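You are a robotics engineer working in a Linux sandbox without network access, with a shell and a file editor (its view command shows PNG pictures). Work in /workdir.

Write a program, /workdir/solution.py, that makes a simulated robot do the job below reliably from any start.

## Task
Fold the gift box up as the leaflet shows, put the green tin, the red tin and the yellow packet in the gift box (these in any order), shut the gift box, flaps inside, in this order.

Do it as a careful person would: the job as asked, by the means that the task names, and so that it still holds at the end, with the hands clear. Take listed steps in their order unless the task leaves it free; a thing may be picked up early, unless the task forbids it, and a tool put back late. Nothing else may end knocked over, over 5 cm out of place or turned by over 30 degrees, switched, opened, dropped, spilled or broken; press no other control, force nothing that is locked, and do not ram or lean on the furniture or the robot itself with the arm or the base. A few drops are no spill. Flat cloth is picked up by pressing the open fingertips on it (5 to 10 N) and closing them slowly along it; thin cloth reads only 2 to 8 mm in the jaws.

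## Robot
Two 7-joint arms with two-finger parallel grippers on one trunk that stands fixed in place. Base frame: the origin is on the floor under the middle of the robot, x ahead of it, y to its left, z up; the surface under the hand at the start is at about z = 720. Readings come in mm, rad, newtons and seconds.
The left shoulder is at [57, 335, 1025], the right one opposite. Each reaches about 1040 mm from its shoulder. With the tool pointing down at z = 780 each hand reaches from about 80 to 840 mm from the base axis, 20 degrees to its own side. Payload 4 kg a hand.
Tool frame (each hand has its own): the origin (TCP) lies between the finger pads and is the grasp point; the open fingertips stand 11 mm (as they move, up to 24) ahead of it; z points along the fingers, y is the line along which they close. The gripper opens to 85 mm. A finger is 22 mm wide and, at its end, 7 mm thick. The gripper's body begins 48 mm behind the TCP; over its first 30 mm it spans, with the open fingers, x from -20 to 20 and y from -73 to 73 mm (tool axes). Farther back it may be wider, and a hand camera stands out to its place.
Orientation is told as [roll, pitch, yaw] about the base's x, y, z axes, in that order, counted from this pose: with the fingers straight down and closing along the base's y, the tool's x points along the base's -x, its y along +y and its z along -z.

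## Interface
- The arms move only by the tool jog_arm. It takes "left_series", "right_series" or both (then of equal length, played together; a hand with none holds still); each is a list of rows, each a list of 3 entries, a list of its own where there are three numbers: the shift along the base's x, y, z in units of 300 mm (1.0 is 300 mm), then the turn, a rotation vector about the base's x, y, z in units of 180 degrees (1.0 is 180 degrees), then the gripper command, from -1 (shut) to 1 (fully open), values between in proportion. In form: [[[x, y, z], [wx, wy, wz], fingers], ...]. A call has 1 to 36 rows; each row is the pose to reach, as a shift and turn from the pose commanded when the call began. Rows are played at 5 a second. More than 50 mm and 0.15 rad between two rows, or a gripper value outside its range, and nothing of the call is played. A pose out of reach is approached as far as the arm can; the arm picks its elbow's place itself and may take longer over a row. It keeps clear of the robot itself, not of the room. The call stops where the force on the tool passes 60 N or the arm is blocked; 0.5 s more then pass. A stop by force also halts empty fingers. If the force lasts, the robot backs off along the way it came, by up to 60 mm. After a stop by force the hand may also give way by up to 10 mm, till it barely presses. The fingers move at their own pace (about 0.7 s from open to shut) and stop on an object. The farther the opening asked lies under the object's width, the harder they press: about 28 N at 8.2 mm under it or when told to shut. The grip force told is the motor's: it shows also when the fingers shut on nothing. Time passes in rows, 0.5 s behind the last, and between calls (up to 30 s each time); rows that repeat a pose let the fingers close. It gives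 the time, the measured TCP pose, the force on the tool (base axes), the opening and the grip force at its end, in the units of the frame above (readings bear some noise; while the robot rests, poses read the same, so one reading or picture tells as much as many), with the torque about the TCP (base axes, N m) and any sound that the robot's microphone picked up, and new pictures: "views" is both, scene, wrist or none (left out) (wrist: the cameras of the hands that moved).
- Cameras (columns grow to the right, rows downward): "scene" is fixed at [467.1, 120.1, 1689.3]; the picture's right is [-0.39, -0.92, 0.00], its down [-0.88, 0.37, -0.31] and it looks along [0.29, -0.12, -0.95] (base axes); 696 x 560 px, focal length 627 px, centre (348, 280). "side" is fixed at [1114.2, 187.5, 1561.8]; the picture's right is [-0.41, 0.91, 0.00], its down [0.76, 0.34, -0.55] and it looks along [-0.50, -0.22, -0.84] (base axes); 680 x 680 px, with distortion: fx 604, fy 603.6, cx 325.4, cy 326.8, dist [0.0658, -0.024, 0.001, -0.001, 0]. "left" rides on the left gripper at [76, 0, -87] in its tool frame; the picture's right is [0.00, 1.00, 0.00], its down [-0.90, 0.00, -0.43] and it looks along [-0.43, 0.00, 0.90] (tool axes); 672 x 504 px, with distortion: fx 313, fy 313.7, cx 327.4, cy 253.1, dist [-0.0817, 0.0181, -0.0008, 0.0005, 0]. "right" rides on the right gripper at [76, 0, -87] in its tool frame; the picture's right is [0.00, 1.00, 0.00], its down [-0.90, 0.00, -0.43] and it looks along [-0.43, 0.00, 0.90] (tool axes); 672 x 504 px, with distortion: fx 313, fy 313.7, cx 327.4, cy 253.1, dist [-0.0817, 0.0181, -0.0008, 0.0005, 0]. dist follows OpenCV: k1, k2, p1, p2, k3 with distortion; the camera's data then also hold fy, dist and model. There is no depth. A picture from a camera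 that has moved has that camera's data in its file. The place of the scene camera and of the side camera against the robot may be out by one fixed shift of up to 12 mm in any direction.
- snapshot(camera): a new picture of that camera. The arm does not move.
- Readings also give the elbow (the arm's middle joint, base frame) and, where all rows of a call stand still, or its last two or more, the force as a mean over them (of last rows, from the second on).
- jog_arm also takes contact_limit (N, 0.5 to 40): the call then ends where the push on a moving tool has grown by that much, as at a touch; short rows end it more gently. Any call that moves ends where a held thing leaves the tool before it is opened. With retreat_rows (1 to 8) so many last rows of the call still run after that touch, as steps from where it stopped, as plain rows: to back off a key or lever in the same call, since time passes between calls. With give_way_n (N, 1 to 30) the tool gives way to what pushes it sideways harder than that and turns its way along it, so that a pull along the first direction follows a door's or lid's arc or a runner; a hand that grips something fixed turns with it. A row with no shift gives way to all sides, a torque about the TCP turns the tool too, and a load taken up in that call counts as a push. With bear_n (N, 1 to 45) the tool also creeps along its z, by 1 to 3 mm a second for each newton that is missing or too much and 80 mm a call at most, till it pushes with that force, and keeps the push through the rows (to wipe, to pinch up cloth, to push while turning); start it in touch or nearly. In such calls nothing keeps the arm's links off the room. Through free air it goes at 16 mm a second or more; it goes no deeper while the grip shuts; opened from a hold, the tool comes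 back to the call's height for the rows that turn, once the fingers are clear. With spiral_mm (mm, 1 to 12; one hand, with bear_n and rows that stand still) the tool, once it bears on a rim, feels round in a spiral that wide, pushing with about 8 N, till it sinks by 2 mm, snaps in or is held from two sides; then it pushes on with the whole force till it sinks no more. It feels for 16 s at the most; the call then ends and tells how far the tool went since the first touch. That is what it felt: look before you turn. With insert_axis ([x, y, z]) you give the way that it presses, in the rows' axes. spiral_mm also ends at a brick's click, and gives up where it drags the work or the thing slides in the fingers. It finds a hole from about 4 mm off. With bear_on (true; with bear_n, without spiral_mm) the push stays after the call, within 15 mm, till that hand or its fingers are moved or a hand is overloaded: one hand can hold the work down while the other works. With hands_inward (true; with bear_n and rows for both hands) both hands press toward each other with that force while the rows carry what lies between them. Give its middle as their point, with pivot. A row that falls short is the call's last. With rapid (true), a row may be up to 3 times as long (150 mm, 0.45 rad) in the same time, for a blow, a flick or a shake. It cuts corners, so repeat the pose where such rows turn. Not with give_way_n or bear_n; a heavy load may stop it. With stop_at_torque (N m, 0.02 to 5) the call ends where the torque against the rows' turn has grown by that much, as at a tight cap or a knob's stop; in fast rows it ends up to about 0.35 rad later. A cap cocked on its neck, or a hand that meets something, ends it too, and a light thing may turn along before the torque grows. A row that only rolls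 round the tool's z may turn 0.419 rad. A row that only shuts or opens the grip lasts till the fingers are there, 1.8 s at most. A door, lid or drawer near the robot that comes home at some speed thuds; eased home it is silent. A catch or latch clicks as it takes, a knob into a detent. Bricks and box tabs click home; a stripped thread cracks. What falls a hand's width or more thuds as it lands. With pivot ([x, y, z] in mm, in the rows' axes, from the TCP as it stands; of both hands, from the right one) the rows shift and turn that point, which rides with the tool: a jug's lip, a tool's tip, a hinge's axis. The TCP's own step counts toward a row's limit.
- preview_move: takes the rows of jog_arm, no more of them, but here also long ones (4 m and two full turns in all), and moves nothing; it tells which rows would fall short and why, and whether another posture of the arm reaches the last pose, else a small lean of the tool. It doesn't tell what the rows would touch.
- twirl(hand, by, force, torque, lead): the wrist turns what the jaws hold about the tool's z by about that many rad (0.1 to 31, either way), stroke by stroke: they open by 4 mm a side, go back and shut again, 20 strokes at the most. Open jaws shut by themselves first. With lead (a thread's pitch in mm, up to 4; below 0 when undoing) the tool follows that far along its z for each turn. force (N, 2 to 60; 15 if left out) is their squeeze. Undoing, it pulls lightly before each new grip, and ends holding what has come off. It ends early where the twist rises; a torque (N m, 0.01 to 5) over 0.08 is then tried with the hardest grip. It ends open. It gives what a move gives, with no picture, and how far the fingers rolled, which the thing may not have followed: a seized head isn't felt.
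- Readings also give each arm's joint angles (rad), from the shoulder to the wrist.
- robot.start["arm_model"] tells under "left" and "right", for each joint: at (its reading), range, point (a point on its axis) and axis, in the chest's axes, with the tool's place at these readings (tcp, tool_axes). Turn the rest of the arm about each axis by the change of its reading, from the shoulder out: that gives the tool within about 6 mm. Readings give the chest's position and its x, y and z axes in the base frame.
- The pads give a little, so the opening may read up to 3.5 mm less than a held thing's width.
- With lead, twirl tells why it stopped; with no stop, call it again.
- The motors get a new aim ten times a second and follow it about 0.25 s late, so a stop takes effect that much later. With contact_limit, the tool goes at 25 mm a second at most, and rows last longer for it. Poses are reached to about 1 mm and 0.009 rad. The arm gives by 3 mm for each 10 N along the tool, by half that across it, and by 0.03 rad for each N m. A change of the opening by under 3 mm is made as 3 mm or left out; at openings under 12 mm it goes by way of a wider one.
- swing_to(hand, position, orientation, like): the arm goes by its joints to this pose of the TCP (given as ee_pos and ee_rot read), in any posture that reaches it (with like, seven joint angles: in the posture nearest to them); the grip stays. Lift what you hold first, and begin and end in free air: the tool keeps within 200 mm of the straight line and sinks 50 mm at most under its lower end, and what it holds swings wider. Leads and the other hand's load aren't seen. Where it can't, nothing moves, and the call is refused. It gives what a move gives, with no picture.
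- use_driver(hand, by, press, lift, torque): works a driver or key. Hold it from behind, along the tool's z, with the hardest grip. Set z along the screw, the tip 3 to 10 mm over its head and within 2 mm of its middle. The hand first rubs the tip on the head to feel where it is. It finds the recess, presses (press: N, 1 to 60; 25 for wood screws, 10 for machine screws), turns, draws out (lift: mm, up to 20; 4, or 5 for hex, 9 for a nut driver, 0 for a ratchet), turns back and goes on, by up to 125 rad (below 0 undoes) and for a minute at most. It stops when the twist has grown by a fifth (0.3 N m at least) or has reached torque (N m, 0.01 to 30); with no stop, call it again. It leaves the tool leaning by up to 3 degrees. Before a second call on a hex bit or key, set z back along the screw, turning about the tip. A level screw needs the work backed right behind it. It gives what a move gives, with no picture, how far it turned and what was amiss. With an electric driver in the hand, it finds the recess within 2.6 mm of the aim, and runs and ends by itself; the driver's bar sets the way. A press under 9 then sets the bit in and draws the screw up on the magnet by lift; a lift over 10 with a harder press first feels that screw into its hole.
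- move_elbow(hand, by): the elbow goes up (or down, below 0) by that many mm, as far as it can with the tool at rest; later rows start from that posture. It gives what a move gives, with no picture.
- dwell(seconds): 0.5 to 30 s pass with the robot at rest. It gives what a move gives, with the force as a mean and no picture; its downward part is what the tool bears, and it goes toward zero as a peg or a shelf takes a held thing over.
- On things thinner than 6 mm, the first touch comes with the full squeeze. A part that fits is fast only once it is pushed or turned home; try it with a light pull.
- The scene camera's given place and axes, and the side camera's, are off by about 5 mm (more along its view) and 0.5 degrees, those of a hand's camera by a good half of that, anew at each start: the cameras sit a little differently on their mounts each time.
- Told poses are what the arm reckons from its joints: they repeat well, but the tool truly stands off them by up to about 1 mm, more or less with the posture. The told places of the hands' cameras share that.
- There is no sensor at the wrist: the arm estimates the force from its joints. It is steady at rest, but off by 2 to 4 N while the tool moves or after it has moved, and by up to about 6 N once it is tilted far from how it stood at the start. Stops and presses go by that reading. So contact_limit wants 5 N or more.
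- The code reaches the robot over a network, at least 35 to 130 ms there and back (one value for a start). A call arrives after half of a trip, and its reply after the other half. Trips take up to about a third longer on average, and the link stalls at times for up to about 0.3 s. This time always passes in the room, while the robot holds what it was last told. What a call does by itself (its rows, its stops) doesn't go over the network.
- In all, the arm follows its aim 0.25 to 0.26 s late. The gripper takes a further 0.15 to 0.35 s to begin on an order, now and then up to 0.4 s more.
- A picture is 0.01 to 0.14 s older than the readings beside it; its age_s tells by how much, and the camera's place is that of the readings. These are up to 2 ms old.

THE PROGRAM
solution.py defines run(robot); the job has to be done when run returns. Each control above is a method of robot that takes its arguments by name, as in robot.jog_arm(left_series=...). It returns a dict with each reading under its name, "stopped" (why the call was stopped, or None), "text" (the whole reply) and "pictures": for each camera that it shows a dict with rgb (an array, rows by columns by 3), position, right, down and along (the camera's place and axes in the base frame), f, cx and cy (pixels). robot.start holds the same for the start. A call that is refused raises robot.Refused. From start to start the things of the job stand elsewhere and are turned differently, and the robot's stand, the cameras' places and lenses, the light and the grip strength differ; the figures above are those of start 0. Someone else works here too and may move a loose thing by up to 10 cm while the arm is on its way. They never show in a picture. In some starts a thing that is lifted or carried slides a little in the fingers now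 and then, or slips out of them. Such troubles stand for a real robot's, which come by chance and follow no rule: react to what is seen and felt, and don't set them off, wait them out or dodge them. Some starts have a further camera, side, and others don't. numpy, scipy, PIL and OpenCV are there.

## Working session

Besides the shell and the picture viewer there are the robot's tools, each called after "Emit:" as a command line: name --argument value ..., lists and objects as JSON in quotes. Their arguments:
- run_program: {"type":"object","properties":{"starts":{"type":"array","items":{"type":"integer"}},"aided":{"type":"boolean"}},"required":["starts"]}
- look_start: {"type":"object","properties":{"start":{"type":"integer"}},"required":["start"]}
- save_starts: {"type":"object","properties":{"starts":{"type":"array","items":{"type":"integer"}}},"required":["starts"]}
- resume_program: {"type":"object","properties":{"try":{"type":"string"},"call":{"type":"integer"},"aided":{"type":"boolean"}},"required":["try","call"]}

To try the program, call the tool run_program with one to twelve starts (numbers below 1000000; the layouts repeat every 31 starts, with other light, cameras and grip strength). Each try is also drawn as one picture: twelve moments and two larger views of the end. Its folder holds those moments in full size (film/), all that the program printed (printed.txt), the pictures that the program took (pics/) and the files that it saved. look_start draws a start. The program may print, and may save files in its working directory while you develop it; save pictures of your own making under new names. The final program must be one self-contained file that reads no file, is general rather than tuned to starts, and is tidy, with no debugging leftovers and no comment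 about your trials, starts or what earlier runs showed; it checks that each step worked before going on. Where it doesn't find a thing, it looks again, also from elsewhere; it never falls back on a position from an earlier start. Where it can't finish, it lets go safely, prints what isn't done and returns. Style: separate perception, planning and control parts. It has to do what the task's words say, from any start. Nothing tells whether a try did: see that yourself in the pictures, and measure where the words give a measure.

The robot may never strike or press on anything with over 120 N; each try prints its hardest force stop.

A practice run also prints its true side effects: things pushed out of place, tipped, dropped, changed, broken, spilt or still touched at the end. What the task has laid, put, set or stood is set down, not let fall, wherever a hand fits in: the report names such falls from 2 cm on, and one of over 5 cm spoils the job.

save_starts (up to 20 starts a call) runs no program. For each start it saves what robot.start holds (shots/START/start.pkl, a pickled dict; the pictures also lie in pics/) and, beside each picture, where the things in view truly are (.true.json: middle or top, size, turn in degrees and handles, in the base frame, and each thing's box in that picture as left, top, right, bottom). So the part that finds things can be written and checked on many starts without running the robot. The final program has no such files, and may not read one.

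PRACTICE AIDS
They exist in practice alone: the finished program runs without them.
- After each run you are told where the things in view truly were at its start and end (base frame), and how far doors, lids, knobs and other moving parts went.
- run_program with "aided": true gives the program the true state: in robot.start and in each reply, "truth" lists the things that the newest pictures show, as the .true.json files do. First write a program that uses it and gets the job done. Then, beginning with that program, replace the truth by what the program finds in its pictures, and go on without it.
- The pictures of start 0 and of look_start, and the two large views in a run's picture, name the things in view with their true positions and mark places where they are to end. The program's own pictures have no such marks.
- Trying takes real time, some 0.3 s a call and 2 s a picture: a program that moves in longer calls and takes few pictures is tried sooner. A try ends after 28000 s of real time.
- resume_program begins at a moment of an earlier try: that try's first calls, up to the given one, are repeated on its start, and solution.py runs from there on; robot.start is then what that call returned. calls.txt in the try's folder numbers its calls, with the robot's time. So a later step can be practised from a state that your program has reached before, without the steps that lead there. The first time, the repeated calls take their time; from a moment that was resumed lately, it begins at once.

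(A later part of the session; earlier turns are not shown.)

```bash
cd /workdir; cat sight.py
```

```text
from core import *


# ----------------------------------------------------------------------------
# Perception
# ----------------------------------------------------------------------------
def rise(values, low, high):
    return np.clip((values - low) / (high - low), 0, 1)


def sample(image, pixels, outside=0.0):
    """An image's values at an array of pixel positions."""
    flat = np.clip(pixels.reshape(1, -1, 2), -9, 9999).astype(np.float32)
    if not flat.size:
        return np.zeros(pixels.shape[:-1])
    parts = [cv2.remap(image, part, None, cv2.INTER_LINEAR, borderValue=outside)
             for part in np.array_split(flat, flat.shape[1] // 30000 + 1, axis=1)]
    return np.hstack(parts).reshape(pixels.shape[:-1])


class View:
    """One picture without its distortion and colour cast, and the part of it that the arms leave free."""

    def __init__(self, name, picture, error, arms):
        self.name = name
        self.focal = vec(picture["f"], picture.get("fy", picture["f"]))
        self.centre = vec(picture["cx"], picture["cy"])
        self.told = vec(*picture["position"]), np.array([picture[axis] for axis in ("right", "down", "along")], float)
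        self.mount(error)
        rgb = np.asarray(picture["rgb"], np.float32)
        self.size = rgb.shape[:2]
        if "dist" in picture:
            matrix = np.vstack([np.column_stack([np.diag(self.focal), self.centre]), UP])
            maps = cv2.initUndistortRectifyMap(matrix, vec(*picture["dist"]), None, matrix, self.size[::-1], cv2.CV_32FC1)
            rgb = cv2.remap(rgb, *maps, cv2.INTER_LINEAR, borderMode=cv2.BORDER_REPLICATE)
        red, green, blue = np.log(cv2.GaussianBlur(rgb, (0, 0), 0.7) + 8).transpose(2, 0, 1)
        self.light = (red + green + blue) / 3
        warm, tint = red - blue, green - (red + blue) / 2
        grey = (abs(warm) < 0.25) & (abs(tint) < 0.12) & (self.light > 4.2) & (rgb.max(axis=2) < 245)
        self.warm, self.tint = (c - (np.median(c[grey]) if grey.any() else 0) for c in (warm, tint))
        smooth = cv2.GaussianBlur(self.tint, (0, 0), 1.5)
        vivid = rise(abs(smooth), 0.11, 0.16)
        self.card = rise(self.warm, 0.04, 0.36) * rise(smooth, -0.03, -0.005) * (1 - vivid)
        self.free = self.clear_of(arms)
        self.plain = self.free * (1 - vivid)
        self.evidence = rise(self.card, 0.5, 0.8) - rise(self.card, 0.5, 0.2) * self.plain

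    def mount(self, error):
        """Corrects the camera's told place by a shift and a turn in its own axes."""
        position, axes = self.told
        self.position = position + error[:3] @ axes
        self.axes = Rotation.from_rotvec(error[3:], degrees=True).as_matrix() @ axes

    def rays(self, pixels):
        return np.concatenate([(pixels - self.centre) / self.focal, np.ones((*pixels.shape[:-1], 1))], axis=-1) @ self.axes

    def clear_of(self, arms):
        rays = self.rays(np.dstack(np.meshgrid(np.arange(2, self.size[1], 4), np.arange(2, self.size[0], 4))))
        offsets = arms[0] - self.position
        tangent = (offsets ** 2).sum(axis=1) - arms[1] ** 2
        ahead = rays / np.linalg.norm(rays, axis=-1, keepdims=True) @ offsets[tangent > 0].T
        free = (ahead < np.sqrt(tangent[tangent > 0])).all(axis=-1)
        return cv2.resize(free.astype(np.float32), self.size[::-1])

    def project(self, points):
        local = (points - self.position) @ self.axes.T
        return local[..., :2] / np.maximum(local[..., 2:], 1) * self.focal + self.centre

    def on_plane(self, pixels, height):
        rays = self.rays(pixels)
        return self.position + rays * (height - self.position[2]) / np.minimum(rays[..., 2:], -1e-3)

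    def faces(self, points):
        return ((points - self.position) @ self.axes[2]).min() > 40

    def cover(self, solids):
        """The pixels covered by convex solids, each given by its corners."""
        mask = np.zeros(self.size, np.uint8)
        for corners in solids:
            cv2.fillConvexPoly(mask, cv2.convexHull(np.round(8 * self.project(corners)).astype(np.int32)), 1, shift=3)
        return mask

    def across(self, points, tangents):
        """Where points of an edge lie in the picture, and the edge's normal there."""
        pixels = self.project(points)
        step = self.project(points + tangents) - pixels
        return pixels, step[:, ::-1] * vec(1, -1) / (np.linalg.norm(step, axis=1, keepdims=True) + 1e-6)


def total(image, mask):
    return cv2.mean(image, mask)[0] * cv2.countNonZero(mask)


def rim_of(outline, spacing=6.0):
    """Evenly spread points of an outline, each with its tangent."""
    return np.array([(a + part * (b - a), unit(b - a)) for a, b in zip(outline, np.roll(outline, 1, axis=0))
                     for count in [int(np.linalg.norm(b - a) / spacing)] for part in (np.arange(count) + 0.5) / max(count, 1)])


RIMS = {name: rim_of(panel.outline) for name, panel in PANELS.items()}
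RIM_PANEL = np.concatenate([[name] * len(rim) for name, rim in RIMS.items()])
BOUNDS = np.array([(p.outline.min(axis=0)[:2], p.outline.max(axis=0)[:2]) for p in PANELS.values()])


class Figure:
    """A guess of the box, to be compared with pictures."""

    def __init__(self, box):
        frames = [box.frame(name) for name in PANELS]
        self.rots, self.offs = (np.array(part) for part in zip(*frames))
        self.points = np.vstack([rim[:, 0] @ rot.T + off for rim, (rot, off) in zip(RIMS.values(), frames)])
        self.tangents = np.vstack([rim[:, 1] @ rot.T for rim, (rot, _) in zip(RIMS.values(), frames)])
        self.normals = np.repeat(self.rots[:, :, 2], [len(rim) for rim in RIMS.values()], axis=0)
        self.solids = [np.vstack([panel.outline - HALF * UP, panel.outline + HALF * UP]) @ rot.T + off
                       for panel, (rot, off) in zip(PANELS.values(), frames)]

    def overlap(self, view):
        """How much card there is where the guess has it, less how much of anything else, in pixels."""
        return total(view.evidence, view.cover(self.solids))

    def in_sight(self, points, eye):
        eye = np.einsum("kji,kj->ki", self.rots, eye - self.offs)
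        local = np.einsum("kji,nkj->nki", self.rots, points[:, None] - self.offs)
        part = local[..., 2:] / (local[..., 2:] - eye[:, 2:] + 1e-9)
        hit = (local + part * (eye - local))[..., :2]
        return ~((part > 0) & (part < 1) & (abs(local[..., 2:]) > 1) & (hit > BOUNDS[:, 0]) & (hit < BOUNDS[:, 1])).all(axis=2).any(axis=1)

    def contrast(self, view, names):
        """How well the picture bears out the edges of some panels, also where card lies behind them."""
        chosen = np.flatnonzero(np.isin(RIM_PANEL, names))
        chosen = chosen[self.in_sight(self.points[chosen], view.position)]
        pixels, normals = view.across(self.points[chosen], self.tangents[chosen])
        length = 6 * np.linalg.norm(view.project(self.points[chosen] + self.tangents[chosen]) - pixels, axis=1)
        probes = pixels[:, None] + np.linspace(-3, 3, 5)[:, None] * normals[:, None]
        trusted = np.maximum(sample(view.plain, probes), sample(view.card, probes) > 0.7).min(axis=1)
        trusted *= sample(view.card, probes).max(axis=1) > 0.5
        return (length * trusted) @ (rise(np.ptp(sample(view.light, probes), axis=1), 0.05, 0.25) - 0.5)


class Outline:
    """The points of a guess that lie on its silhouette in one view, and how far off the card's edge is seen."""

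    def __init__(self, figure, view, reach):
        self.view = view
        mask = view.cover(figure.solids).astype(np.float32)
        pixels, normals = view.across(figure.points, figure.tangents)
        thick = ((view.project(figure.points + HALF * figure.normals) - pixels) * normals).sum(axis=1)
        index, sign = np.tile(np.arange(len(pixels)), 2), np.repeat((1, -1), len(pixels))
        normals, face = sign[:, None] * normals[index], HALF * sign * np.sign(thick[index])
        pixels = pixels[index] + abs(thick[index, None]) * normals

        def along(steps):
            return pixels[:, None] + np.asarray(steps)[:, None] * normals[:, None]

        keep = (sample(mask, along((2.0, 4.5, 7.0)), 1.0).max(axis=1) < 0.5) & (sample(view.plain, along((-3.0, 3.0))).min(axis=1) > 0.5)
        self.index, self.face, self.normals = index[keep], face[keep, None], normals[keep]
        steps = np.arange(-reach - 1.5, reach + 1.6, 0.5)
        probes = along(steps)[keep]
        card = sample(view.card, probes)
        drop = (card[:, :-6] - card[:, 6:]) * sample(view.plain, probes)[:, 6:]
        best = (drop - 0.2 * abs(steps[3:-3]) / reach).argmax(axis=1)
        weights = np.maximum(drop - 0.2, 0) * (abs(np.arange(drop.shape[1]) - best[:, None]) <= 4)
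        self.offsets = weights @ steps[3:-3] / (weights.sum(axis=1) + 1e-9)
        self.found = drop.max(axis=1) > 0.4
        self.targets = (pixels[keep] * self.normals).sum(axis=1) + self.offsets

    def misses(self, figure):
        pixels = self.view.project(figure.points[self.index] + self.face * figure.normals[self.index])
        return ((pixels * self.normals).sum(axis=1) - self.targets)[self.found]


def robust_step(misses, values, spread, scale):
    """One step of a fit that ignores stray misses. The values are expected within their spread of zero."""
    now = misses(values)
    slopes = np.column_stack([(misses(values + 0.05 * step) - now) / 0.05 for step in np.eye(len(values))])
    change = np.zeros(len(values))
    for _ in range(4):
        weighted = slopes.T / (1 + ((now + slopes @ change) / scale) ** 2) / 6
        change = np.linalg.solve(weighted @ slopes + np.diag(spread ** -2.0), -weighted @ now - values / spread ** 2)
    return values + change


def settle(box, views, moving=(), reaches=(12, 6, 4, 3)):
    """Fits the box's place and its raised creases to the card's silhouette."""
    names = [name for name in PANELS if name != "inner" and (name in moving or abs(box.angles[name]) > 4)]
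    spread = vec(30, 30, 10, *[8 if name in moving else 4 for name in names])

    def changed(values):
        return Box(box.x + values[0], box.y + values[1], box.yaw + values[2],
                   {**box.angles, **{name: box.angles[name] + value for name, value in zip(names, values[3:])}})

    def misses(values):
        figure = Figure(changed(values))
        return np.concatenate([outline.misses(figure) for outline in outlines])

    values = np.zeros(len(spread))
    for reach in reaches:
        outlines = [Outline(Figure(changed(values)), view, reach) for view in views]
        values = robust_step(misses, values, spread, reach / 3)
    return changed(values)


def support(box, views):
    """The share of the guessed silhouette that is seen where it should be, and the number of such points."""
    outlines = [Outline(Figure(box), view, 4) for view in views]
    good = np.concatenate([outline.found & (abs(outline.offsets) < 2.2) for outline in outlines])
    return good.sum() / (len(good) + 10), good.sum()


def calibrate(box, views):
    """Finds the cameras' mounting errors and the blank's place from pictures of the flat blank."""
    cameras = sorted({view.name for view in views})
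    spread = vec(30, 30, 10, *[s for name in cameras for s in ([2, 2, 3, 0.2, 0.2, 0.2] if name in HANDS else [7, 7, 9, 0.4, 0.4, 0.4])])

    def changed(values):
        errors = dict(zip(cameras, values[3:].reshape(-1, 6)))
        for view in views:
            view.mount(errors[view.name])
        return box.placed(box.x + values[0], box.y + values[1], box.yaw + values[2]), errors

    def misses(values):
        figure = Figure(changed(values)[0])
        return np.concatenate([outline.misses(figure) for outline in outlines])

    values = np.zeros(len(spread))
    for reach in (18, 12, 6, 4, 3):
        figure = Figure(changed(values)[0])
        outlines = [Outline(figure, view, reach) for view in views]
        values = robust_step(misses, values, spread, reach / 3)
    return changed(values)


def climb(score, start, steps, halvings):
    """Goes uphill from start, one value at a time, in ever shorter steps."""
    best, steps = (score(start), start), np.diag(steps)
    for _ in range(halvings + 1):
        for _ in range(8):
            before = best
            for step in (*steps, *-steps):
                best = max(best, (score(best[1] + step), best[1] + step), key=lambda option: option[0])
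            if best is before:
                break
        steps = steps / 2
    return best


def likely_places(box, views, around):
    """Where a box of this shape might stand: near its last place, or else anywhere within reach."""
    solids = Figure(box.placed(0, 0, 0)).solids

    def score(place):
        moved = [solid @ turn(UP, place[2]).T + vec(*place[:2], 0) for solid in solids]
        return sum(total(view.evidence, view.cover(moved)) for view in views if view.faces(np.vstack(moved)))

    starts = [vec(box.x, box.y, box.yaw)]
    if not around:
        starts = sorted((vec(*p) for p in product(range(440, 800, 70), range(-380, 180, 70), range(0, 360, 30))), key=score)[-5:]
    return [box.placed(*climb(score, start, vec(24, 24, 8), 2)[1]) for start in starts]


def bent(box, angles):
    """The box with some creases set.

    The top strip is too narrow to be seen, so its angle stands for the sum of its two creases.
    The front wall stays upright only with the inner wall rolled in.
    """
    if "top" in angles or "front" in angles:
        roll = angles.get("top", box.angles["top"] + box.angles["inner"])
        roll = 180 if angles.get("front", box.angles["front"]) > 78 else roll
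        top = np.interp(roll, (0, 70, 120, 180), (0, 62, 62, 90))
        angles = {**angles, "top": top, "inner": roll - top}
    return box.folded(angles)


def angles_of(name, step):
    low, high = {"ear": (-45, 105), "top": (0, 180), "wing": (0, 120), "flap": (0, 105)}.get(name.split()[-1], (0, 95))
    return np.arange(low, high + 1, step)


def borne_by(names):
    """These panels and all that hang on them."""
    more = [name for name, panel in PANELS.items() if panel.parent in names and name not in names]
    return borne_by([*names, *more]) if more else list(names)


def read_creases(box, views, names):
    """Searches some creases over their whole range. Also returns by how much the first one's angle beats all far from it."""
    panels = borne_by(names)

    def score(guess):
        figure = Figure(guess)
        return sum(figure.overlap(view) + 8 * figure.contrast(view, panels) for view in views)

    if len(names) > 1:
        box = max((bent(box, dict(zip(names, pair))) for pair in product(angles_of(names[0], 15), angles_of(names[1], 15))), key=score)
    for name in reversed(names):
        angles = angles_of(name, 5)
        scores = np.array([score(bent(box, {name: angle})) for angle in angles])
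        best = angles[scores.argmax()]
        box, lead = bent(box, {name: best}), scores.max() - scores[abs(angles - best) > 25].max()
    return box, lead


def table_edge(views):
    """The x of the table's near edge, where the dark floor gives way to the light top."""
    xs = np.arange(260, 600, 2.0)
    points = np.array([[(x, y, TABLE) for x in xs] for y in range(-500, 200, 6)])
    steps = 0
    for view in views:
        pixels = view.project(points)
        light, free = sample(view.light, pixels), sample(view.free, pixels) > 0.99
        steps += (np.clip(light[:, 4:] - light[:, :-4], -0.6, 0.6) * (free[:, 4:] & free[:, :-4])).sum(axis=0)
    return xs[2:-2][np.convolve(steps, np.ones(3), "same").argmax()]


def colour_of(view, name):
    """How much each pixel has an item's colour, from 0 to 1."""
    warm, tint = view.warm, view.tint
    if name == "green tin":
        return rise(tint - 0.6 * np.maximum(warm - 0.1, 0), 0.1, 0.22)
    if name == "red tin":
        return rise(-tint, 0.11, 0.22) * rise(warm, 0.25, 0.4)
    return rise(tint, 0.12, 0.22) * rise(warm - 1.3 * tint, 0.0, 0.15)


def solid_of(item):
    if item.round:
        rim = item.width / 2 * np.array([(cosd(a), sind(a), 0) for a in range(0, 360, 18)])
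    else:
        rim = np.array(list(product((-0.5, 0.5), (-0.5, 0.5), (0,)))) * vec(item.length, item.width, 0) @ turn(UP, item.yaw).T
    return item.position + np.vstack([rim, rim + item.HEIGHT * UP])


def find_item(name, box, views, edge):
    """Fits an item to the patches of its colour. Returns None if it is not clearly seen."""
    figure = Figure(box)
    walls = [solid for solid, rot in zip(figure.solids, figure.rots) if rot[2, 2] < 0.95]
    evidence, starts = [], []
    for view in views:
        colour = colour_of(view, name)
        patches = np.zeros(view.size, np.uint8)
        for contour in cv2.findContours(cv2.morphologyEx((colour > 0.5).astype(np.uint8), cv2.MORPH_CLOSE, np.ones((5, 5))),
                                        cv2.RETR_EXTERNAL, cv2.CHAIN_APPROX_SIMPLE)[0]:
            rim = view.on_plane(cv2.convexHull(contour)[:, 0], TABLE + 22)
            share = cv2.contourArea(rim[:, :2].astype(np.float32)) / np.prod(Item.SIZES[name])
            middle = (rim.min(axis=0) + rim.max(axis=0)) / 2
            if 0.15 < share < 2.2 and edge < middle[0] < 1050 and abs(middle[1]) < 600:
                cv2.fillConvexPoly(patches, cv2.convexHull(contour), 1)
                starts.append(middle)
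        hidden = view.cover(walls) if view.faces(figure.points) else 0
        evidence.append((patches - (1.0 - patches) * view.free * (1 - hidden)).astype(np.float32))

    def score(values, height):
        solid = solid_of(Item(name, vec(*values[:2], height), values[2]))
        return sum(total(image, view.cover([solid])) for view, image in zip(views, evidence) if view.faces(solid))

    if not starts:
        return None
    start = max((vec(*middle[:2], yaw) for middle in starts for yaw in range(0, 180, 15)), key=lambda v: score(v, TABLE + 4))
    heights = [TABLE + 2 * HALF] if box.holds(vec(*start[:2], TABLE)) else [TABLE, TABLE + BOARD]
    (shown, values), height = max(((climb(lambda v: score(v, height), start, vec(4, 4, 6), 3), height) for height in heights),
                                  key=lambda fit: fit[0][0])
    item = Item(name, vec(*values[:2], height), values[2])
    solid = solid_of(item)
    areas = [total(abs(image), view.cover([solid])) for view, image in zip(views, evidence) if view.faces(solid)]
    item.quality = shown, shown / (sum(areas) + 1)
    return item if shown > 300 and shown > 0.5 * sum(areas) else None


def arm_balls(reading):
    """Balls that cover both arms as they stand."""
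    sets = []
    for hand in HANDS:
        hand_pose = (*measured_pose(reading, hand), reading[hand + "_width"])
        centres, radii = (part[:-6] for part in balls(hand, hand_pose))
        elbow = vec(*reading[hand + "_elbow"])
        links = np.vstack([np.linspace(centres[-1], elbow, 8), np.linspace(elbow, SHOULDER[hand], 10)])
        sets += [(centres, radii + 6), (links, np.full(len(links), 58))]
    return joined(sets)


def measured_pose(reading, hand):
    rot = Rotation.from_euler("xyz", reading[hand + "_ee_rot"]).as_matrix() @ TOOL_DOWN
    return vec(*reading[hand + "_ee_pos"]), rot


class Eyes:
    """Takes pictures, and keeps what is known of the box from one look to the next."""

    def __init__(self, robot, hands):
        self.robot, self.hands = robot, hands
        self.errors = {name: np.zeros(6) for name in robot.start["pictures"]}
        self.known = Box(560, -130, 180)
        self.edge = self.seen_at = self.pictures = None

    def views(self):
        reading = self.hands.reading
        if self.seen_at is not reading:
            arms = arm_balls(reading)
            self.pictures = [View(name, self.robot.snapshot(camera=name)["pictures"][name], error, arms)
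                             for name, error in self.errors.items()]
            self.seen_at = reading
        return [view for view in self.pictures if view.position[2] > TABLE + 200]

    def facing(self, box):
        points = Figure(box).points
        return [view for view in self.views() if view.faces(points)]

    def interpret(self, box, creases):
        """The fit from one first guess, as (share of its silhouette that is borne out, whether it is sure, box)."""
        views, lead = self.facing(box), np.inf
        box = settle(box, views)
        if creases:
            box, lead = read_creases(box, views, creases)
            box = settle(box, views, creases, (6, 4, 3))
        share, count = support(box, views)
        return share, share > 0.55 and count > 60 and lead > 100, box, count, lead

    def box(self, creases=()):
        """The box as it is now, or None if the pictures leave doubt. The creases named may have changed."""
        best = self.interpret(self.known, creases)
        for around in (True, False):
            if best[0] < 0.65:
                starts = likely_places(best[2], self.views(), around)
                best = max([best] + [self.interpret(start, creases) for start in starts], key=lambda fit: fit[0])
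        self.quality = best[0], *best[3:]
        if best[0] > 0.55:
            self.known = best[2]
        return best[2] if best[1] else None

    def item(self, name):
        return find_item(name, self.known, self.views(), self.edge)

    def calibrate(self, looks):
        """Learns the cameras' errors and the table's edge from looks at the flat blank. Returns whether they agree."""
        points = Figure(self.known).points
        looks = [[view for view in views if view.faces(points)] for views in looks]
        box, errors = calibrate(self.known, sum(looks, []))
        if min(support(box, views)[0] for views in looks) < 0.7:
            return False
        self.known, self.edge = box, table_edge(sum(looks, []))
        self.errors.update(errors)
        return True
```

```bash
cd /workdir; sed -n 385,760p core.py
```

```text
class Raising:
    """Poses that raise a panel's free edge from the table and bend the panel over its crease.

    An edge lifted by friction alone soon slips off. So one finger lifts it a little, then the
    other one, kept low, takes it over from below.
    """

    WIDTH = 40.0
    PRELOAD = 7.0
    ON_TABLE = -1.2

    def __init__(self, box, name, angle, offset=0.0, pitch=20.0, camera=1):
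        self.box, self.name, self.angle, self.pitch = box, name, angle, pitch
        origin, self.out, _ = self.shape(0).crease(name)
        self.along = np.cross(UP, self.out)
        self.origin = origin + offset * self.along
        self.length = PANELS[name].length
        self.spin = np.diag([camera, camera, 1.0])

    def shape(self, angle):
        return self.box.folded({self.name: angle})

    def free_edge(self):
        origin, way, _ = self.box.crease(self.name)
        return origin + PANELS[self.name].length * way

    def found(self):
        """How far up the free edge already is, as an angle."""
        offset = self.free_edge() - self.origin
        return np.degrees(np.arctan2(offset[2], offset @ self.out))

    def lever(self, spot):
        """How far the push passes by a held spot. The box turns about that spot if it is far."""
        return abs((spot - self.origin) @ self.along)

    def at_edge(self, inward, height, yaw=8.0, roll=0.0):
        rot = turn(UP, -yaw) @ turn(self.out, -roll) @ tool(self.out)
        side = self.WIDTH / 2 + 3
        corner = self.origin + (self.length - inward) * self.out - side * self.along
        return pose(vec(*corner[:2], TABLE + height), rot, self.WIDTH, (-PAD, side))[0], rot @ self.spin, self.WIDTH

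    def entry(self):
        return self.at_edge(-8, 8)

    def approach(self):
        """The fingers come down on the table only just before the card, as the table may end close by."""
        return [self.at_edge(-8, 1), self.at_edge(-3, 1), self.at_edge(-3, self.ON_TABLE)]

    def hand_over(self, inward):
        return ([self.at_edge(inward, self.ON_TABLE)] + [self.at_edge(inward, roll, 8, roll) for roll in (2, 4, 6, 8, 10)]
                + [self.at_edge(inward, 10, yaw, 10) for yaw in (6, 4, 2, 0)])

    def first(self):
        return np.degrees(np.arcsin(9.0 / self.length))

    def overlap(self, angle):
        return 4.5 + 9.5 * ramp(angle, self.first(), 70)

    def at(self, angle):
        part = ramp(angle, self.first(), self.first() + 30)
        rot = tool(self.out, self.pitch * part)
        way, normal = cosd(angle) * self.out + sind(angle) * UP, cosd(angle) * UP - sind(angle) * self.out
        length = self.length - self.PRELOAD * (1 - ramp(angle + self.pitch, 35, 65))
        tip = pushing_tip(self.origin, way, normal, length, rot, self.overlap(angle))
        return pose(tip, turn(self.out, -10 * (1 - part)) @ rot @ self.spin, self.WIDTH)

    def arc(self, start, end, step=5):
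        return [self.at(a) for a in np.linspace(start, end, int(abs(end - start) / step) + 2)]

    def bend(self):
        return self.arc(self.first() + 4, self.angle)

    def release(self):
        back = self.arc(self.angle, self.angle / 2 - 2, 10)
        return back + [(back[-1][0] + 6 * self.out + 40 * UP, *back[-1][1:])]

    def outline(self):
        """The poses that bound the room which the hand needs."""
        return [self.entry(), self.at(90), self.at(self.angle), self.at(self.angle / 2)]

    def shapes(self):
        return [self.shape(a) for a in (90, self.angle)]


class Curling(Raising):
    """Raising for the inner wall. It is pushed near its foot, so that the top strip turns with it."""

    def __init__(self, box, pitch, camera):
        super().__init__(box, "top", 125, 0.0, pitch, camera)
        self.length += PANELS["inner"].length - TAB

    def shape(self, angle):
        return self.box.folded({"front": 0, "top": angle, "inner": 0})

    def free_edge(self):
        return self.box.point("inner", 0, -186)

    def overlap(self, angle):
        return super().overlap(angle) + 6 * ramp(angle, 70, 110)


class Lifting:
    """Poses that pinch the standing inner wall and lift the front wall with it."""

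    def __init__(self, box, camera, lean):
        self.box = box
        self.side = camera * box.way(1, 0)
        self.lean = camera * lean

    def shape(self, front, upright):
        """The box with the inner wall at the angle upright to the table."""
        inner = self.box.angles["inner"]
        return self.box.folded({"front": front, "top": upright - front - inner})

    def at(self, front, upright, width, depth=25.0):
        origin, way, _ = self.shape(front, upright).crease("inner")
        rot = np.column_stack([self.side, np.cross(-way, self.side), -way])
        return pose(origin + depth * way, turn(rot[:, 1], -self.lean) @ rot, width)

    def start(self):
        return self.box.angles["front"], sum(self.box.angles[n] for n in ("front", "top", "inner"))

    def entry(self):
        return self.at(*self.start(), 50, 75)

    def bend(self):
        return ([self.at(*self.start(), width) for width in (50, 35, 20, 8, 0, 0, 0, 0)]
                + [self.at(*angles, 0) for angles in np.linspace(self.start(), (55, 112), 12)])

    def release(self):
        return [self.at(35, 108, width) for width in (0, 30, 60, 60, 60)] + [raised(self.at(35, 108, 60), 60)]

    def outline(self):
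        return [self.entry(), self.at(*self.start(), 50), self.at(55, 112, 0), self.release()[-1]]

    def shapes(self):
        return [self.shape(55, 112)]


class Tucking:
    """Poses that swing an ear into the box, then squeeze it toward its side wall.

    The first stroke pushes low with a flat pad, or else the side wall gives before the ear does.
    """

    def __init__(self, box, name, camera, lean):
        self.name, self.angle = name, 150.0
        self.found = box.crease(name)[0] + 50 * box.crease(name)[1]
        self.box = box.folded({PANELS[name].parent: 90, name: 0})
        origin, self.out, self.inward = self.box.crease(name)
        self.origin = vec(*origin[:2], TABLE)
        self.rot = tool(camera * self.out, camera * lean)

    def place(self, out, inward, height, width):
        return pose(self.origin + out * self.out + inward * self.inward + height * UP, self.rot, width)

    def swung(self, angle, width=22.0):
        """The outer finger's pad on the ear."""
        return self.place(44 * cosd(angle) + HALF * sind(angle) + PAD,
                          44 * sind(angle) - HALF * cosd(angle) + width / 2, 12, width)

    def squeezed(self, angle, slack):
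        """The inner finger on the ear, and the outer one slack off the side wall."""
        gap = HALF + PAD * abs(sind(angle)) + 6.5 * abs(cosd(angle))
        pad = 43 * sind(angle) - gap * cosd(angle) - 6.5
        width = float(np.clip(pad + HALF + slack, 15, 80))
        return self.place(43 * cosd(angle) + gap * sind(angle), pad - width / 2, 25, width)

    def entry(self):
        return self.place(56, min((self.found - self.origin) @ self.inward, 0), 12, 50)

    def bend(self):
        return ([self.swung(0, 35)] + [self.swung(a) for a in range(0, 81, 8)]
                + [self.place(75, 50, 20, 30), self.place(75, -12, 25, 35)]
                + [self.squeezed(a, np.interp(a, (115, 145), (35, 0))) for a in np.arange(20, self.angle + 1, 10)])

    def release(self):
        back = [self.squeezed(a, np.interp(a, (70, 100), (15, 0))) for a in np.arange(self.angle, 59, -10)]
        return back + [raised(back[-1], 45)]

    def outline(self):
        return [self.entry(), self.swung(80), self.place(75, 50, 20, 30), self.squeezed(90, 35),
                self.squeezed(120, 30), self.squeezed(self.angle, 0), self.release()[-1]]

    def shapes(self):
        return [self.box.folded({self.name: a}) for a in (45, 90, 135)]


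class Rolling:
    """Poses that scoop the front wall up with one finger, then pinch the inner wall down against it.

    The tabs drag over the floor to their slots. That takes the whole grip, so the inner finger goes
    down past the wall's free edge and pushes on the edge itself.
    """

    ALONG = -12.0
    DOUBLED = 9.6
    PALM_LEAN = 52.0

    def __init__(self, box, lean):
        self.box, self.lean = box, lean
        self.side = box.way(-1, 0)

    def shape(self, front, roll):
        inner = min(roll, 80 + roll / 18)
        return self.box.folded({"front": front, "top": roll - inner, "inner": inner})

    def between(self, outer, inner, lean=0.0):
        """The pose with one fingertip at each of two points."""
        ahead = np.cross(unit(inner - outer), self.box.way(1, 0))
        rot = np.column_stack([self.side, np.cross(ahead, self.side), ahead])
        return pose((inner + outer) / 2, turn(rot[:, 1], lean) @ rot, np.linalg.norm(inner - outer))

    def on_front(self, front, height=33.0):
        return self.shape(front, 0).point("front", self.ALONG, -76.5 - height, -HALF)

    def scoop(self, outer, width=84.0):
        return self.between(outer, outer + width * (cosd(56) * self.box.way(0, 1) + sind(56) * UP))

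    def pinch(self, roll):
        """The inner finger stays near the free edge, where it has the most leverage."""
        inner = self.shape(90, roll).point("inner", self.ALONG, -136.3 - np.interp(roll, (70, 85), (33, 41)), -HALF)
        outer = self.on_front(90, min(33, inner[2] - TABLE - HALF))
        return raised(self.between(outer, inner, self.lean * ramp(roll, 90, 130)), -5 * ramp(roll, 80, 110))

    def astride(self, height, width, lean=None):
        """The outer finger flat on the front wall, and the fingers' lowest corners at a height over the box's floor."""
        lean = self.lean if lean is None else lean
        outer = self.on_front(90, HALF + height + PAD * sind(lean))
        return *self.between(outer, outer + self.box.way(0, max(width, self.DOUBLED)), lean)[:2], width

    def pressed(self, height, width=0.0):
        """The hand lies so far over that its palm bears on the wall's top."""
        return self.astride(height, width, self.PALM_LEAN)

    def low(self):
        return self.scoop(self.box.point("base", self.ALONG, -76.5 - 58, 12))

    def entry(self):
        position, rot, width = self.low()
        return position - 35 * rot[:, 2], rot, width

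    def bend(self):
        return ([self.low()] + [self.scoop(self.on_front(front)) for front in range(30, 91, 10)]
                + [self.scoop(self.on_front(90), width) for width in (75, 65, 58, 58)]
                + [self.pinch(roll) for roll in range(70, 141, 5)]
                + [self.astride(height, 39) for height in (12, 8, 4, 0, -2)]
                + [self.astride(-1, width) for width in (35, 31, 26, 21, 15, 0, 0, 0, 0)])

    def lean_over(self):
        return [self.astride(0, 0, lean) for lean in np.linspace(self.lean, self.PALM_LEAN, 12)]

    def release(self):
        return [self.pressed(8, 11)] + [self.pressed(14, 30)] * 3 + [self.pressed(75, 30)]

    def outline(self):
        return [self.entry(), self.scoop(self.on_front(90)), self.pinch(125), self.astride(0, 46), self.pressed(5)]

    def shapes(self):
        return [self.shape(90, roll) for roll in (75, 135)]


def on_face(box, name, depth, rot, width):
    """The pose in which the fingertips bear on a panel's outer face, so far from its crease."""
    origin, way, normal = box.crease(name)
    return pose(origin + depth * way - (HALF + PAD * abs(rot[:, 0] @ normal)) * normal, rot, width)


class Erecting:
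    """Poses that lift the lid by its overhanging flap till the back wall stands."""

    def __init__(self, box):
        self.box = box
        self.out = box.way(0, 1)
        self.rot = tool(self.out, 35)

    def shape(self, back):
        give = ramp(back, 0, 12)
        return self.box.folded({"back": back, "lid": 9 * give, "flap": self.box.angles["flap"] + 8 * give})

    def at(self, back, gap=0.0):
        position, rot, width = on_face(self.shape(back), "flap", 18, self.rot, 40)
        return position + gap * self.out, rot, width

    def entry(self):
        return self.at(0, 35)

    def bend(self):
        return [self.at(0, 5), self.at(0, -2)] + [self.at(back) for back in (2, 4, 7, 10, *range(15, 91, 5))]

    def release(self):
        return [self.at(back) for back in range(85, 34, -10)] + [self.at(35, 60)]

    def outline(self):
        return [self.entry(), self.at(45), self.at(90), self.at(35, 60)]

    def shapes(self):
        return [self.shape(back) for back in (45, 90)]


class Shutting:
    """Poses that shut the lid. The right hand brings it over, and backs the box while the left one tucks the flap in."""

    FLAP = 27.0                         # how far from its crease the flap is pushed

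    def __init__(self, box):
        self.box = box
        self.front = tool(box.way(0, -1), 25)

    def shape(self, lid, flap=None):
        return self.box.folded({"back": 90, "lid": lid, "flap": flap or self.box.angles["flap"]})

    def behind(self, upper, lower):
        """The right hand with one fingertip at each of two points."""
        side = self.box.way(-1, 0)
        ahead = np.cross(unit(lower - upper), self.box.way(1, 0))
        rot = np.column_stack([side, np.cross(ahead, side), ahead])
        return pose((upper + lower) / 2, rot, np.linalg.norm(upper - lower))

    def under(self, back, depth, width, gap=0.0):
        """The upper finger alone on the lid, which is still in line with the back wall."""
        upper = self.box.folded({"back": back, "lid": 0}).point("lid", 0, 129.5 + depth, -HALF - 7) + gap * self.box.way(0, 1)
        return self.behind(upper, upper + width * (sind(25) * self.box.way(0, 1) - cosd(25) * UP))

    def astride(self, lid):
        """One finger on the lid and one behind the back wall."""
        shape = self.shape(lid)
        upper = shape.point("lid", 0, 129.5 + 48, -HALF)
        lower = shape.point("back", 0, 76.5 + 35, -HALF - 14 * (1 - ramp(lid, 5, 40)))
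        return self.behind(upper, lower)

    def on_wall(self):
        """The left hand's fingertips on the front wall's top."""
        return pose(self.box.point("base", 0, -71, 58), self.front, 0, (-PAD, 0))

    def on_flap(self, lid, flap, gap=0.0):
        position, rot, width = on_face(self.shape(lid, flap), "flap", self.FLAP, self.front, 0)
        return position - gap * rot[:, 2], rot, width

    def on_lid(self, lid, gap=0.0):
        return raised(on_face(self.shape(lid), "lid", 118, self.front, 0), gap)

    def entry(self):
        return self.under(self.box.angles["back"] - 3, 125, 12, 70)

    def bring_over(self):
        return ([self.entry()] + [self.under(back, np.interp(back, (40, 90), (125, 70)), np.interp(back, (50, 90), (12, 50)))
                                  for back in np.linspace(self.box.angles["back"], 90, 12)]
                + [self.astride(lid) for lid in (*range(10, 51, 5), 50)])

    def to_flap(self, now):
        position, rot = now
        flap = self.box.angles["flap"]
        return ([(position + 2 * UP, rot, 0)] + [(position - back * rot[:, 2], rot, 0) for back in (20, 85)]
                + [self.on_flap(48, flap, 35), self.on_flap(48, flap, 5)])

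    def tuck(self):
        return [{"left": [self.on_flap(lid, flap)] * 3, "right": [self.astride(lid)] * 3}
                for lid, flap in ((50, 72), (53, 90), (57, 108), (62, 122), (67, 124), (72, 120), (78, 112))]

    def off_flap(self):
        return [self.on_flap(78, 100), self.on_flap(78, 85), self.on_flap(78, 85, 60)]

    def press_home(self):
        return {"left": [self.on_lid(78, 25)] + [self.on_lid(lid) for lid in (78, 85, 91, 91)],
                "right": [self.astride(lid) for lid in (78, 78, 78, 78, 82, 87, 87)]}

    def right_off(self):
        position, rot, width = self.astride(87)
        return [(position - back * rot[:, 2], rot, width + 15) for back in (15, 80)]

    def left_off(self):
        return [self.on_lid(88), self.on_lid(84), self.on_lid(80, 80)]


class Carrying:
```

```bash
cd /workdir; sed -n 760,1095p core.py
```

```text
class Carrying:
    """Poses that take an item by its sides and set it down on the box's floor."""

    LIFT = 72.0

    def __init__(self, item, box, spot, side, lean):
        self.item, self.box = item, box
        bite = (3 + PAD * sind(lean)) * UP
        self.tips = item.position + bite, box.floor(*spot) + bite
        self.rots = tool(side, -lean), tool(box.way(-1, 0), -lean)

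    def at(self, part, height, slack):
        """The pose at this part of the way, with the fingers so much wider than the item."""
        rot = Rotation.from_rotvec(part * rotvec(self.rots[1] @ self.rots[0].T)).as_matrix() @ self.rots[0]
        tip = self.tips[0] + part * (self.tips[1] - self.tips[0]) + height * UP
        return pose(tip, rot, self.item.width + max(slack, 0))[0], rot, self.item.width + slack

    def entry(self):
        return self.at(0, 0, 22)

    def grasp(self):
        return [self.at(0, 0, slack) for slack in (10, 0, -10, -10, -10, -10)]

    def carry(self):
        return [self.at(0, 15, -10)] + [self.at(part, self.LIFT, -10) for part in np.linspace(0, 1, 7)]

    def lower(self):
        return [self.at(1, height, -10) for height in (40, 15, 5, -0.5, -0.5)]

    def release(self):
        return [self.at(1, 0, 9)] * 4 + [self.at(1, 25, 9), self.at(1, self.LIFT, 9)]

    def outline(self):
        return [self.entry(), *self.carry(), self.at(1, 0, 9)]


class Nudging:
    """Poses that push an item along with two fingers."""

    def __init__(self, item, goal, side, lean):
        self.item, self.goal = item, vec(*goal[:2], item.position[2])
        self.way = unit(self.goal - item.position)
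        self.rot = tool(side * self.way, side * lean)
        self.width = 20.0 if item.round else 36.0
        self.behind = item.reach(self.way) - 2 * item.round + PAD + 14 * np.tan(np.radians(max(lean, 0)))
        self.bite = 3 + PAD * abs(sind(lean))

    def at(self, position, gap=0.0, height=0.0):
        return pose(position - (self.behind + gap) * self.way + (self.bite + height) * UP, self.rot, self.width)

    def entry(self):
        return self.at(self.item.position, 7)

    def push(self):
        return [self.at(self.goal)] * 2

    def release(self):
        return [self.at(self.goal, 5), self.at(self.goal, 5, 70)]

    def outline(self):
        return [self.entry(), self.at(self.goal)]


def work_places(edge, items):
    """Where the box is folded, and where it is filled and shut: near the table's edge, clear of the items' board."""
    row = max((a.position - b.position for a in items for b in items), key=np.linalg.norm)
    nearest = min(item.position[1] for item in items)
    board = nearest - 50 * abs(unit(row)).sum()
    x = max(edge + 90, 482)
    return Box(x, min(-220, board - 238), 180), Box(x, min(-70, board - 100, nearest - 165), 180)


def within_reach(hand, arm, poses):
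    """Whether one posture of the arm serves for all the poses."""
    if max(stretch(hand, p) for p in poses) > REACH + 10:
        return False
    joints = arm.posture(*poses[0][:2])
    for position, rot, _ in poses:
        joints, miss = arm.solve(position, rot, joints, 0)
        if miss > 1 or abs(arm.strain(joints)).max() > 0.96:
            return False
    return True


def share_work(arms, plans, spots, held=None, tried=()):
    """Picks the plan, the hand for it and the other hand's hold that leave the most room.

    held is a hold that is already taken, as (hand, pose). It is kept if it leaves room enough.
    tried are the ranks of plans that have failed; others are preferred to them.
    Returns the choice's merit, the plan's rank, the working hand and the holding pose.
    """
    best, holds = (-np.inf, None, None, None), {}
    for (rank, plan), hand in product(enumerate(plans), HANDS):
        costs = [1.5 * rank + 8 * tried.count(rank) + 2 * order + (0.3 * plan.lever(spot) if isinstance(plan, Raising) else 0)
                 for order, spot in enumerate(spots)]
        work = plan.outline()
        work = [above(hand, work[0]), *work, above(hand, work[-1])]
        if best[0] > 48 - min(costs) or not all(within_reach(hand, arms[hand], path) for path in (work, work[:2] + plan.bend())):
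            continue
        work += [p for end in (work[0], work[-1]) for p in straight(end, parked(hand, end), 6)[:4]]
        worker, card = joined([balls(hand, p) for p in work]), joined([card_balls(box) for box in plan.shapes()])
        if held and held[0] != hand and rank not in tried and room_for(balls(*held), worker, card) > 30:
            print('share', 99, (rank, hand), 0)
            return 50, rank, hand, held[1]
        for order, cost in enumerate(costs):
            if best[0] < 48 - cost:
                if (hand, order) not in holds:
                    holds[hand, order] = Holds(other(hand), arms[other(hand)], spots[order])
                merit, touch = holds[hand, order].best(worker, card)
                best = max(best, (merit - cost, rank, hand, touch), key=lambda choice: choice[0])
    if best[3] is not None: print('share', round(best[0]), best[1:3], round(np.degrees(np.arccos(-best[3][1][2, 2]))))
    return best


# ----------------------------------------------------------------------------
# Control
# ----------------------------------------------------------------------------
class Hands:
    """Moves the two hands through poses given as (position, rotation, opening)."""

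    def __init__(self, robot):
        self.robot = robot
        self.reading = robot.start
        self.arms = {hand: Arm(robot.start, hand) for hand in HANDS}
        self.aim = {hand: (*self.measured(hand), round(self.opening(hand))) for hand in HANDS}
        self.clicks = 0

    def measured(self, hand):
        rot = Rotation.from_euler("xyz", self.reading[hand + "_ee_rot"]).as_matrix() @ TOOL_DOWN
        return vec(*self.reading[hand + "_ee_pos"]), rot

    def force(self, hand):
        return vec(*self.reading[hand + "_contact_force"])

    def opening(self, hand):
        return self.reading[hand + "_width"]

    def note(self, reading):
        self.reading = reading
        self.clicks += reading["text"].count("click")

    def rows(self, hand, poses, step, spin):
        rows = [self.aim[hand]]
        for goal in poses:
            need = max(np.linalg.norm(goal[0] - rows[-1][0]) / step, np.linalg.norm(rotvec(goal[1] @ rows[-1][1].T)) / spin)
            rows += straight(rows[-1], goal, int(np.ceil(max(need, 1) - 1e-6)))
        return rows[1:]

    def play(self, rows, **options):
        """One call. Returns how many rows were played, and what ended the call early, if anything."""
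        series = {}
        for hand, part in rows.items():
            position, rot, _ = self.aim[hand]
            series[hand + "_series"] = [[((p - position) / 300).tolist(), (rotvec(r @ rot.T) / np.pi).tolist(),
                                         float(np.clip(w / 42.5 - 1, -1, 1))] for p, r, w in part]
        self.note(self.robot.jog_arm(**series, **options))
        reason = self.reading["stopped"] or next((line for line in self.reading["text"].splitlines()
                                                  if "short by" in line), None)
        last = re.search(r"row (\d+)", reason or "")
        played = int(last.group(1)) if last else len(part)
        self.aim.update({hand: part[played - 1] for hand, part in rows.items()})
        if reason:
            for hand in HANDS if self.reading["stopped"] else rows:
                self.aim[hand] = (*self.measured(hand), self.aim[hand][2])
        return played, reason

    def move(self, paths, step=40.0, spin=0.13, may_stop=False, **options):
        """Plays one path a hand. Returns whether they were played to their end.

        Card that slips between the fingers, or a pose that is missed by little, does not end the paths.
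        """
        setbacks, still = 0, {hand: self.aim[hand] for hand in HANDS if hand not in paths}
        while True:
            rows = {hand: self.rows(hand, poses, step, spin) for hand, poses in paths.items()}
            total = max(map(len, rows.values()))
            size = min(total, 36, int(3.0 / spin))
            played, reason = self.play({hand: (r + r[-1:] * total)[:size] for hand, r in rows.items()}, **options)
            if reason:
                setbacks += 1
                short = re.search(r"short by ([\d.]+) mm and ([\d.]+) rad", reason)
                slight = "left the tool" in reason or short and float(short[1]) < 4 and float(short[2]) < 0.15
                if may_stop and not short:
                    return False
                if not slight or setbacks > 12:
                    raise Trouble(reason)
                for hand, aim in still.items():
                    self.restore(hand, aim)
            if played >= total:
                return True
            paths = {hand: r[played:] or r[-1:] for hand, r in rows.items()}

    def restore(self, hand, aim):
        """A stop leaves both hands slack. This makes one push as it did before."""
        for _ in range(4):
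            if np.linalg.norm(self.aim[hand][0] - aim[0]) > 1:
                self.play({hand: self.rows(hand, [aim], 10, 0.1)})

    def press(self, hand, goal, newtons, rest):
        """Goes down to a pose that lies in the work, then corrects it till the hand pushes straight down that hard."""
        self.move({hand: [goal]}, step=6)
        for _ in range(3):
            missing = newtons * UP - (self.force(hand) - rest)
            if np.linalg.norm(missing) < 5:
                break
            position = self.measured(hand)[0]
            give = position - self.aim[hand][0] + np.clip(0.6 * missing, -10, 10)
            give *= min(1.0, 29 / np.linalg.norm(give))
            self.move({hand: [(position - give, *goal[1:])]}, step=6)

    def wait(self, seconds):
        self.note(self.robot.dwell(seconds=seconds))

    def rise(self, hand):
        if self.aim[hand][0][2] < TRAVEL - 1:
            self.move({hand: [above(hand, self.aim[hand])]})

    def swing(self, hand, position, rot):
        """Goes by the joints to a pose, into a posture that suits it."""
        orientation = Rotation.from_matrix(rot @ TOOL_DOWN).as_euler("xyz")
        try:
            self.note(self.robot.swing_to(hand=hand, position=position.tolist(), orientation=orientation.tolist(),
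                                          like=self.arms[hand].posture(position, rot).tolist()))
        except self.robot.Refused as refusal:
            raise Trouble(str(refusal))
        if self.reading["stopped"]:
            self.aim[hand] = (*self.measured(hand), self.aim[hand][2])
            raise Trouble(self.reading["stopped"])
        self.aim[hand] = (position, rot, self.aim[hand][2])

    def straight_way(self, hand, goal):
        """The joint angles in which a straight move to goal would end, or None if that way isn't free."""
        arm, joints = self.arms[hand], vec(*self.reading[hand + "_joint angles"])
        body = balls(other(hand), self.aim[other(hand)])
        for step in self.rows(hand, [goal], 50, 0.25):
            joints, miss = arm.solve(*step[:2], joints, 0)
            if miss > 1 or abs(arm.strain(joints)).max() > 0.97 or clearance(balls(hand, step), body) < 25:
                return None
        return joints

    def hover(self, hand, goal):
        """Rises, travels and stops above a pose."""
        self.rise(hand)
        goal = above(hand, goal)
        joints = self.straight_way(hand, goal)
        if joints is not None and abs(joints - self.arms[hand].posture(*goal[:2])).max() < 0.5:
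            self.move({hand: [goal]})
            return
        try:
            self.swing(hand, *goal[:2])
        except Trouble:
            self.park(hand)
            self.swing(hand, *goal[:2])
        self.aim[hand] = goal

    def park(self, hand):
        self.rise(hand)
        goal = parked(hand, self.aim[hand])
        if np.linalg.norm(goal[0] - self.aim[hand][0]) < 10:
            return
        if self.straight_way(hand, goal) is None:
            self.swing(hand, *goal[:2])
        else:
            self.move({hand: [goal]})

    def withdraw(self, hand, wider):
        """Comes off whatever the hand touches, wherever it stands."""
        position, rot = self.measured(hand)
        width = min(self.opening(hand) + wider, 85)
        if position[2] < TRAVEL - 20:
            self.move({hand: [(position, rot, width)] * 4 + [(position - 30 * rot[:, 2] + 30 * UP, rot, width)]}, step=15)
        self.park(hand)


class Folder:
    """The hand movements that fold the box."""

    def __init__(self, hands, look):
        self.hands = hands
        self.look = look
        self.held = None
        self.tried = []

    def confirm(self, box):
        """Looks again before a hand comes down. The box must still be where the plan has it."""
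        now = self.look()
        if not now.near(box, 15, 6):
            raise Trouble("the box has been moved")
        return now

    def hold(self, hand, touch, newtons=34):
        """Presses the card straight down with shut fingers."""
        self.held = (hand, touch)
        self.hands.move({hand: [raised(touch, 70), raised(touch, 8)]})
        self.hands.press(hand, raised(touch, -0.45 * newtons), newtons, self.hands.force(hand))

    def let_go(self):
        if self.held:
            hand = self.held[0]
            self.hands.park(other(hand))
            now = (*self.hands.measured(hand), self.hands.aim[hand][2])
            self.hands.move({hand: [raised(now, 2), raised(now, 12), raised(now, 70)]})
            self.held = None
            self.hands.rise(hand)

    def back_off(self):
        """Takes both hands away after a mishap, the working one first."""
        holder, self.held = self.held[0] if self.held else None, None
        for hand in 2 * sorted(HANDS, key=lambda hand: hand == holder):
            try:
                self.hands.withdraw(hand, 0 if hand == holder else 20)
            except Trouble:
                pass

    def pick_edge(self, hand, plan):
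        """Takes a flat edge up on a finger, pushing it hard enough to keep it there. Returns the way on."""
        if plan.found() > 16:
            return plan.arc(max(plan.found() - 15, plan.first()), plan.angle)
        hands, inward = self.hands, plan.PRELOAD
        hands.move({hand: plan.approach()}, step=4)
        rest = hands.force(hand)
        hands.move({hand: [plan.at_edge(inward, plan.ON_TABLE)]}, step=4)
        inward += np.clip(0.5 * (12 - (hands.force(hand) - rest) @ plan.out), -2, 6)
        hands.move({hand: plan.hand_over(inward)})
        inward += np.clip(0.5 * (9 - (hands.force(hand) - rest) @ plan.out), 0, 4)
        shift = (plan.PRELOAD - inward) * plan.out
        return [(position + shift, *rest) for position, *rest in plan.bend()]

    def choose(self, box, plans, spots, held=None):
        return share_work(self.hands.arms, plans(box), [box.floor(*spot) for spot in spots], held, self.tried)

    def take_places(self, plans, spots, keep=False):
        """One hand holds the box at one of the spots, the other goes to begin one of the plans. Returns the latter two."""
        hands = self.hands
        box = self.look()
        keep = keep and self.held and hands.force(self.held[0])[2] > 20
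        _, rank, hand, touch = self.choose(box, plans, spots, self.held if keep else None)
```

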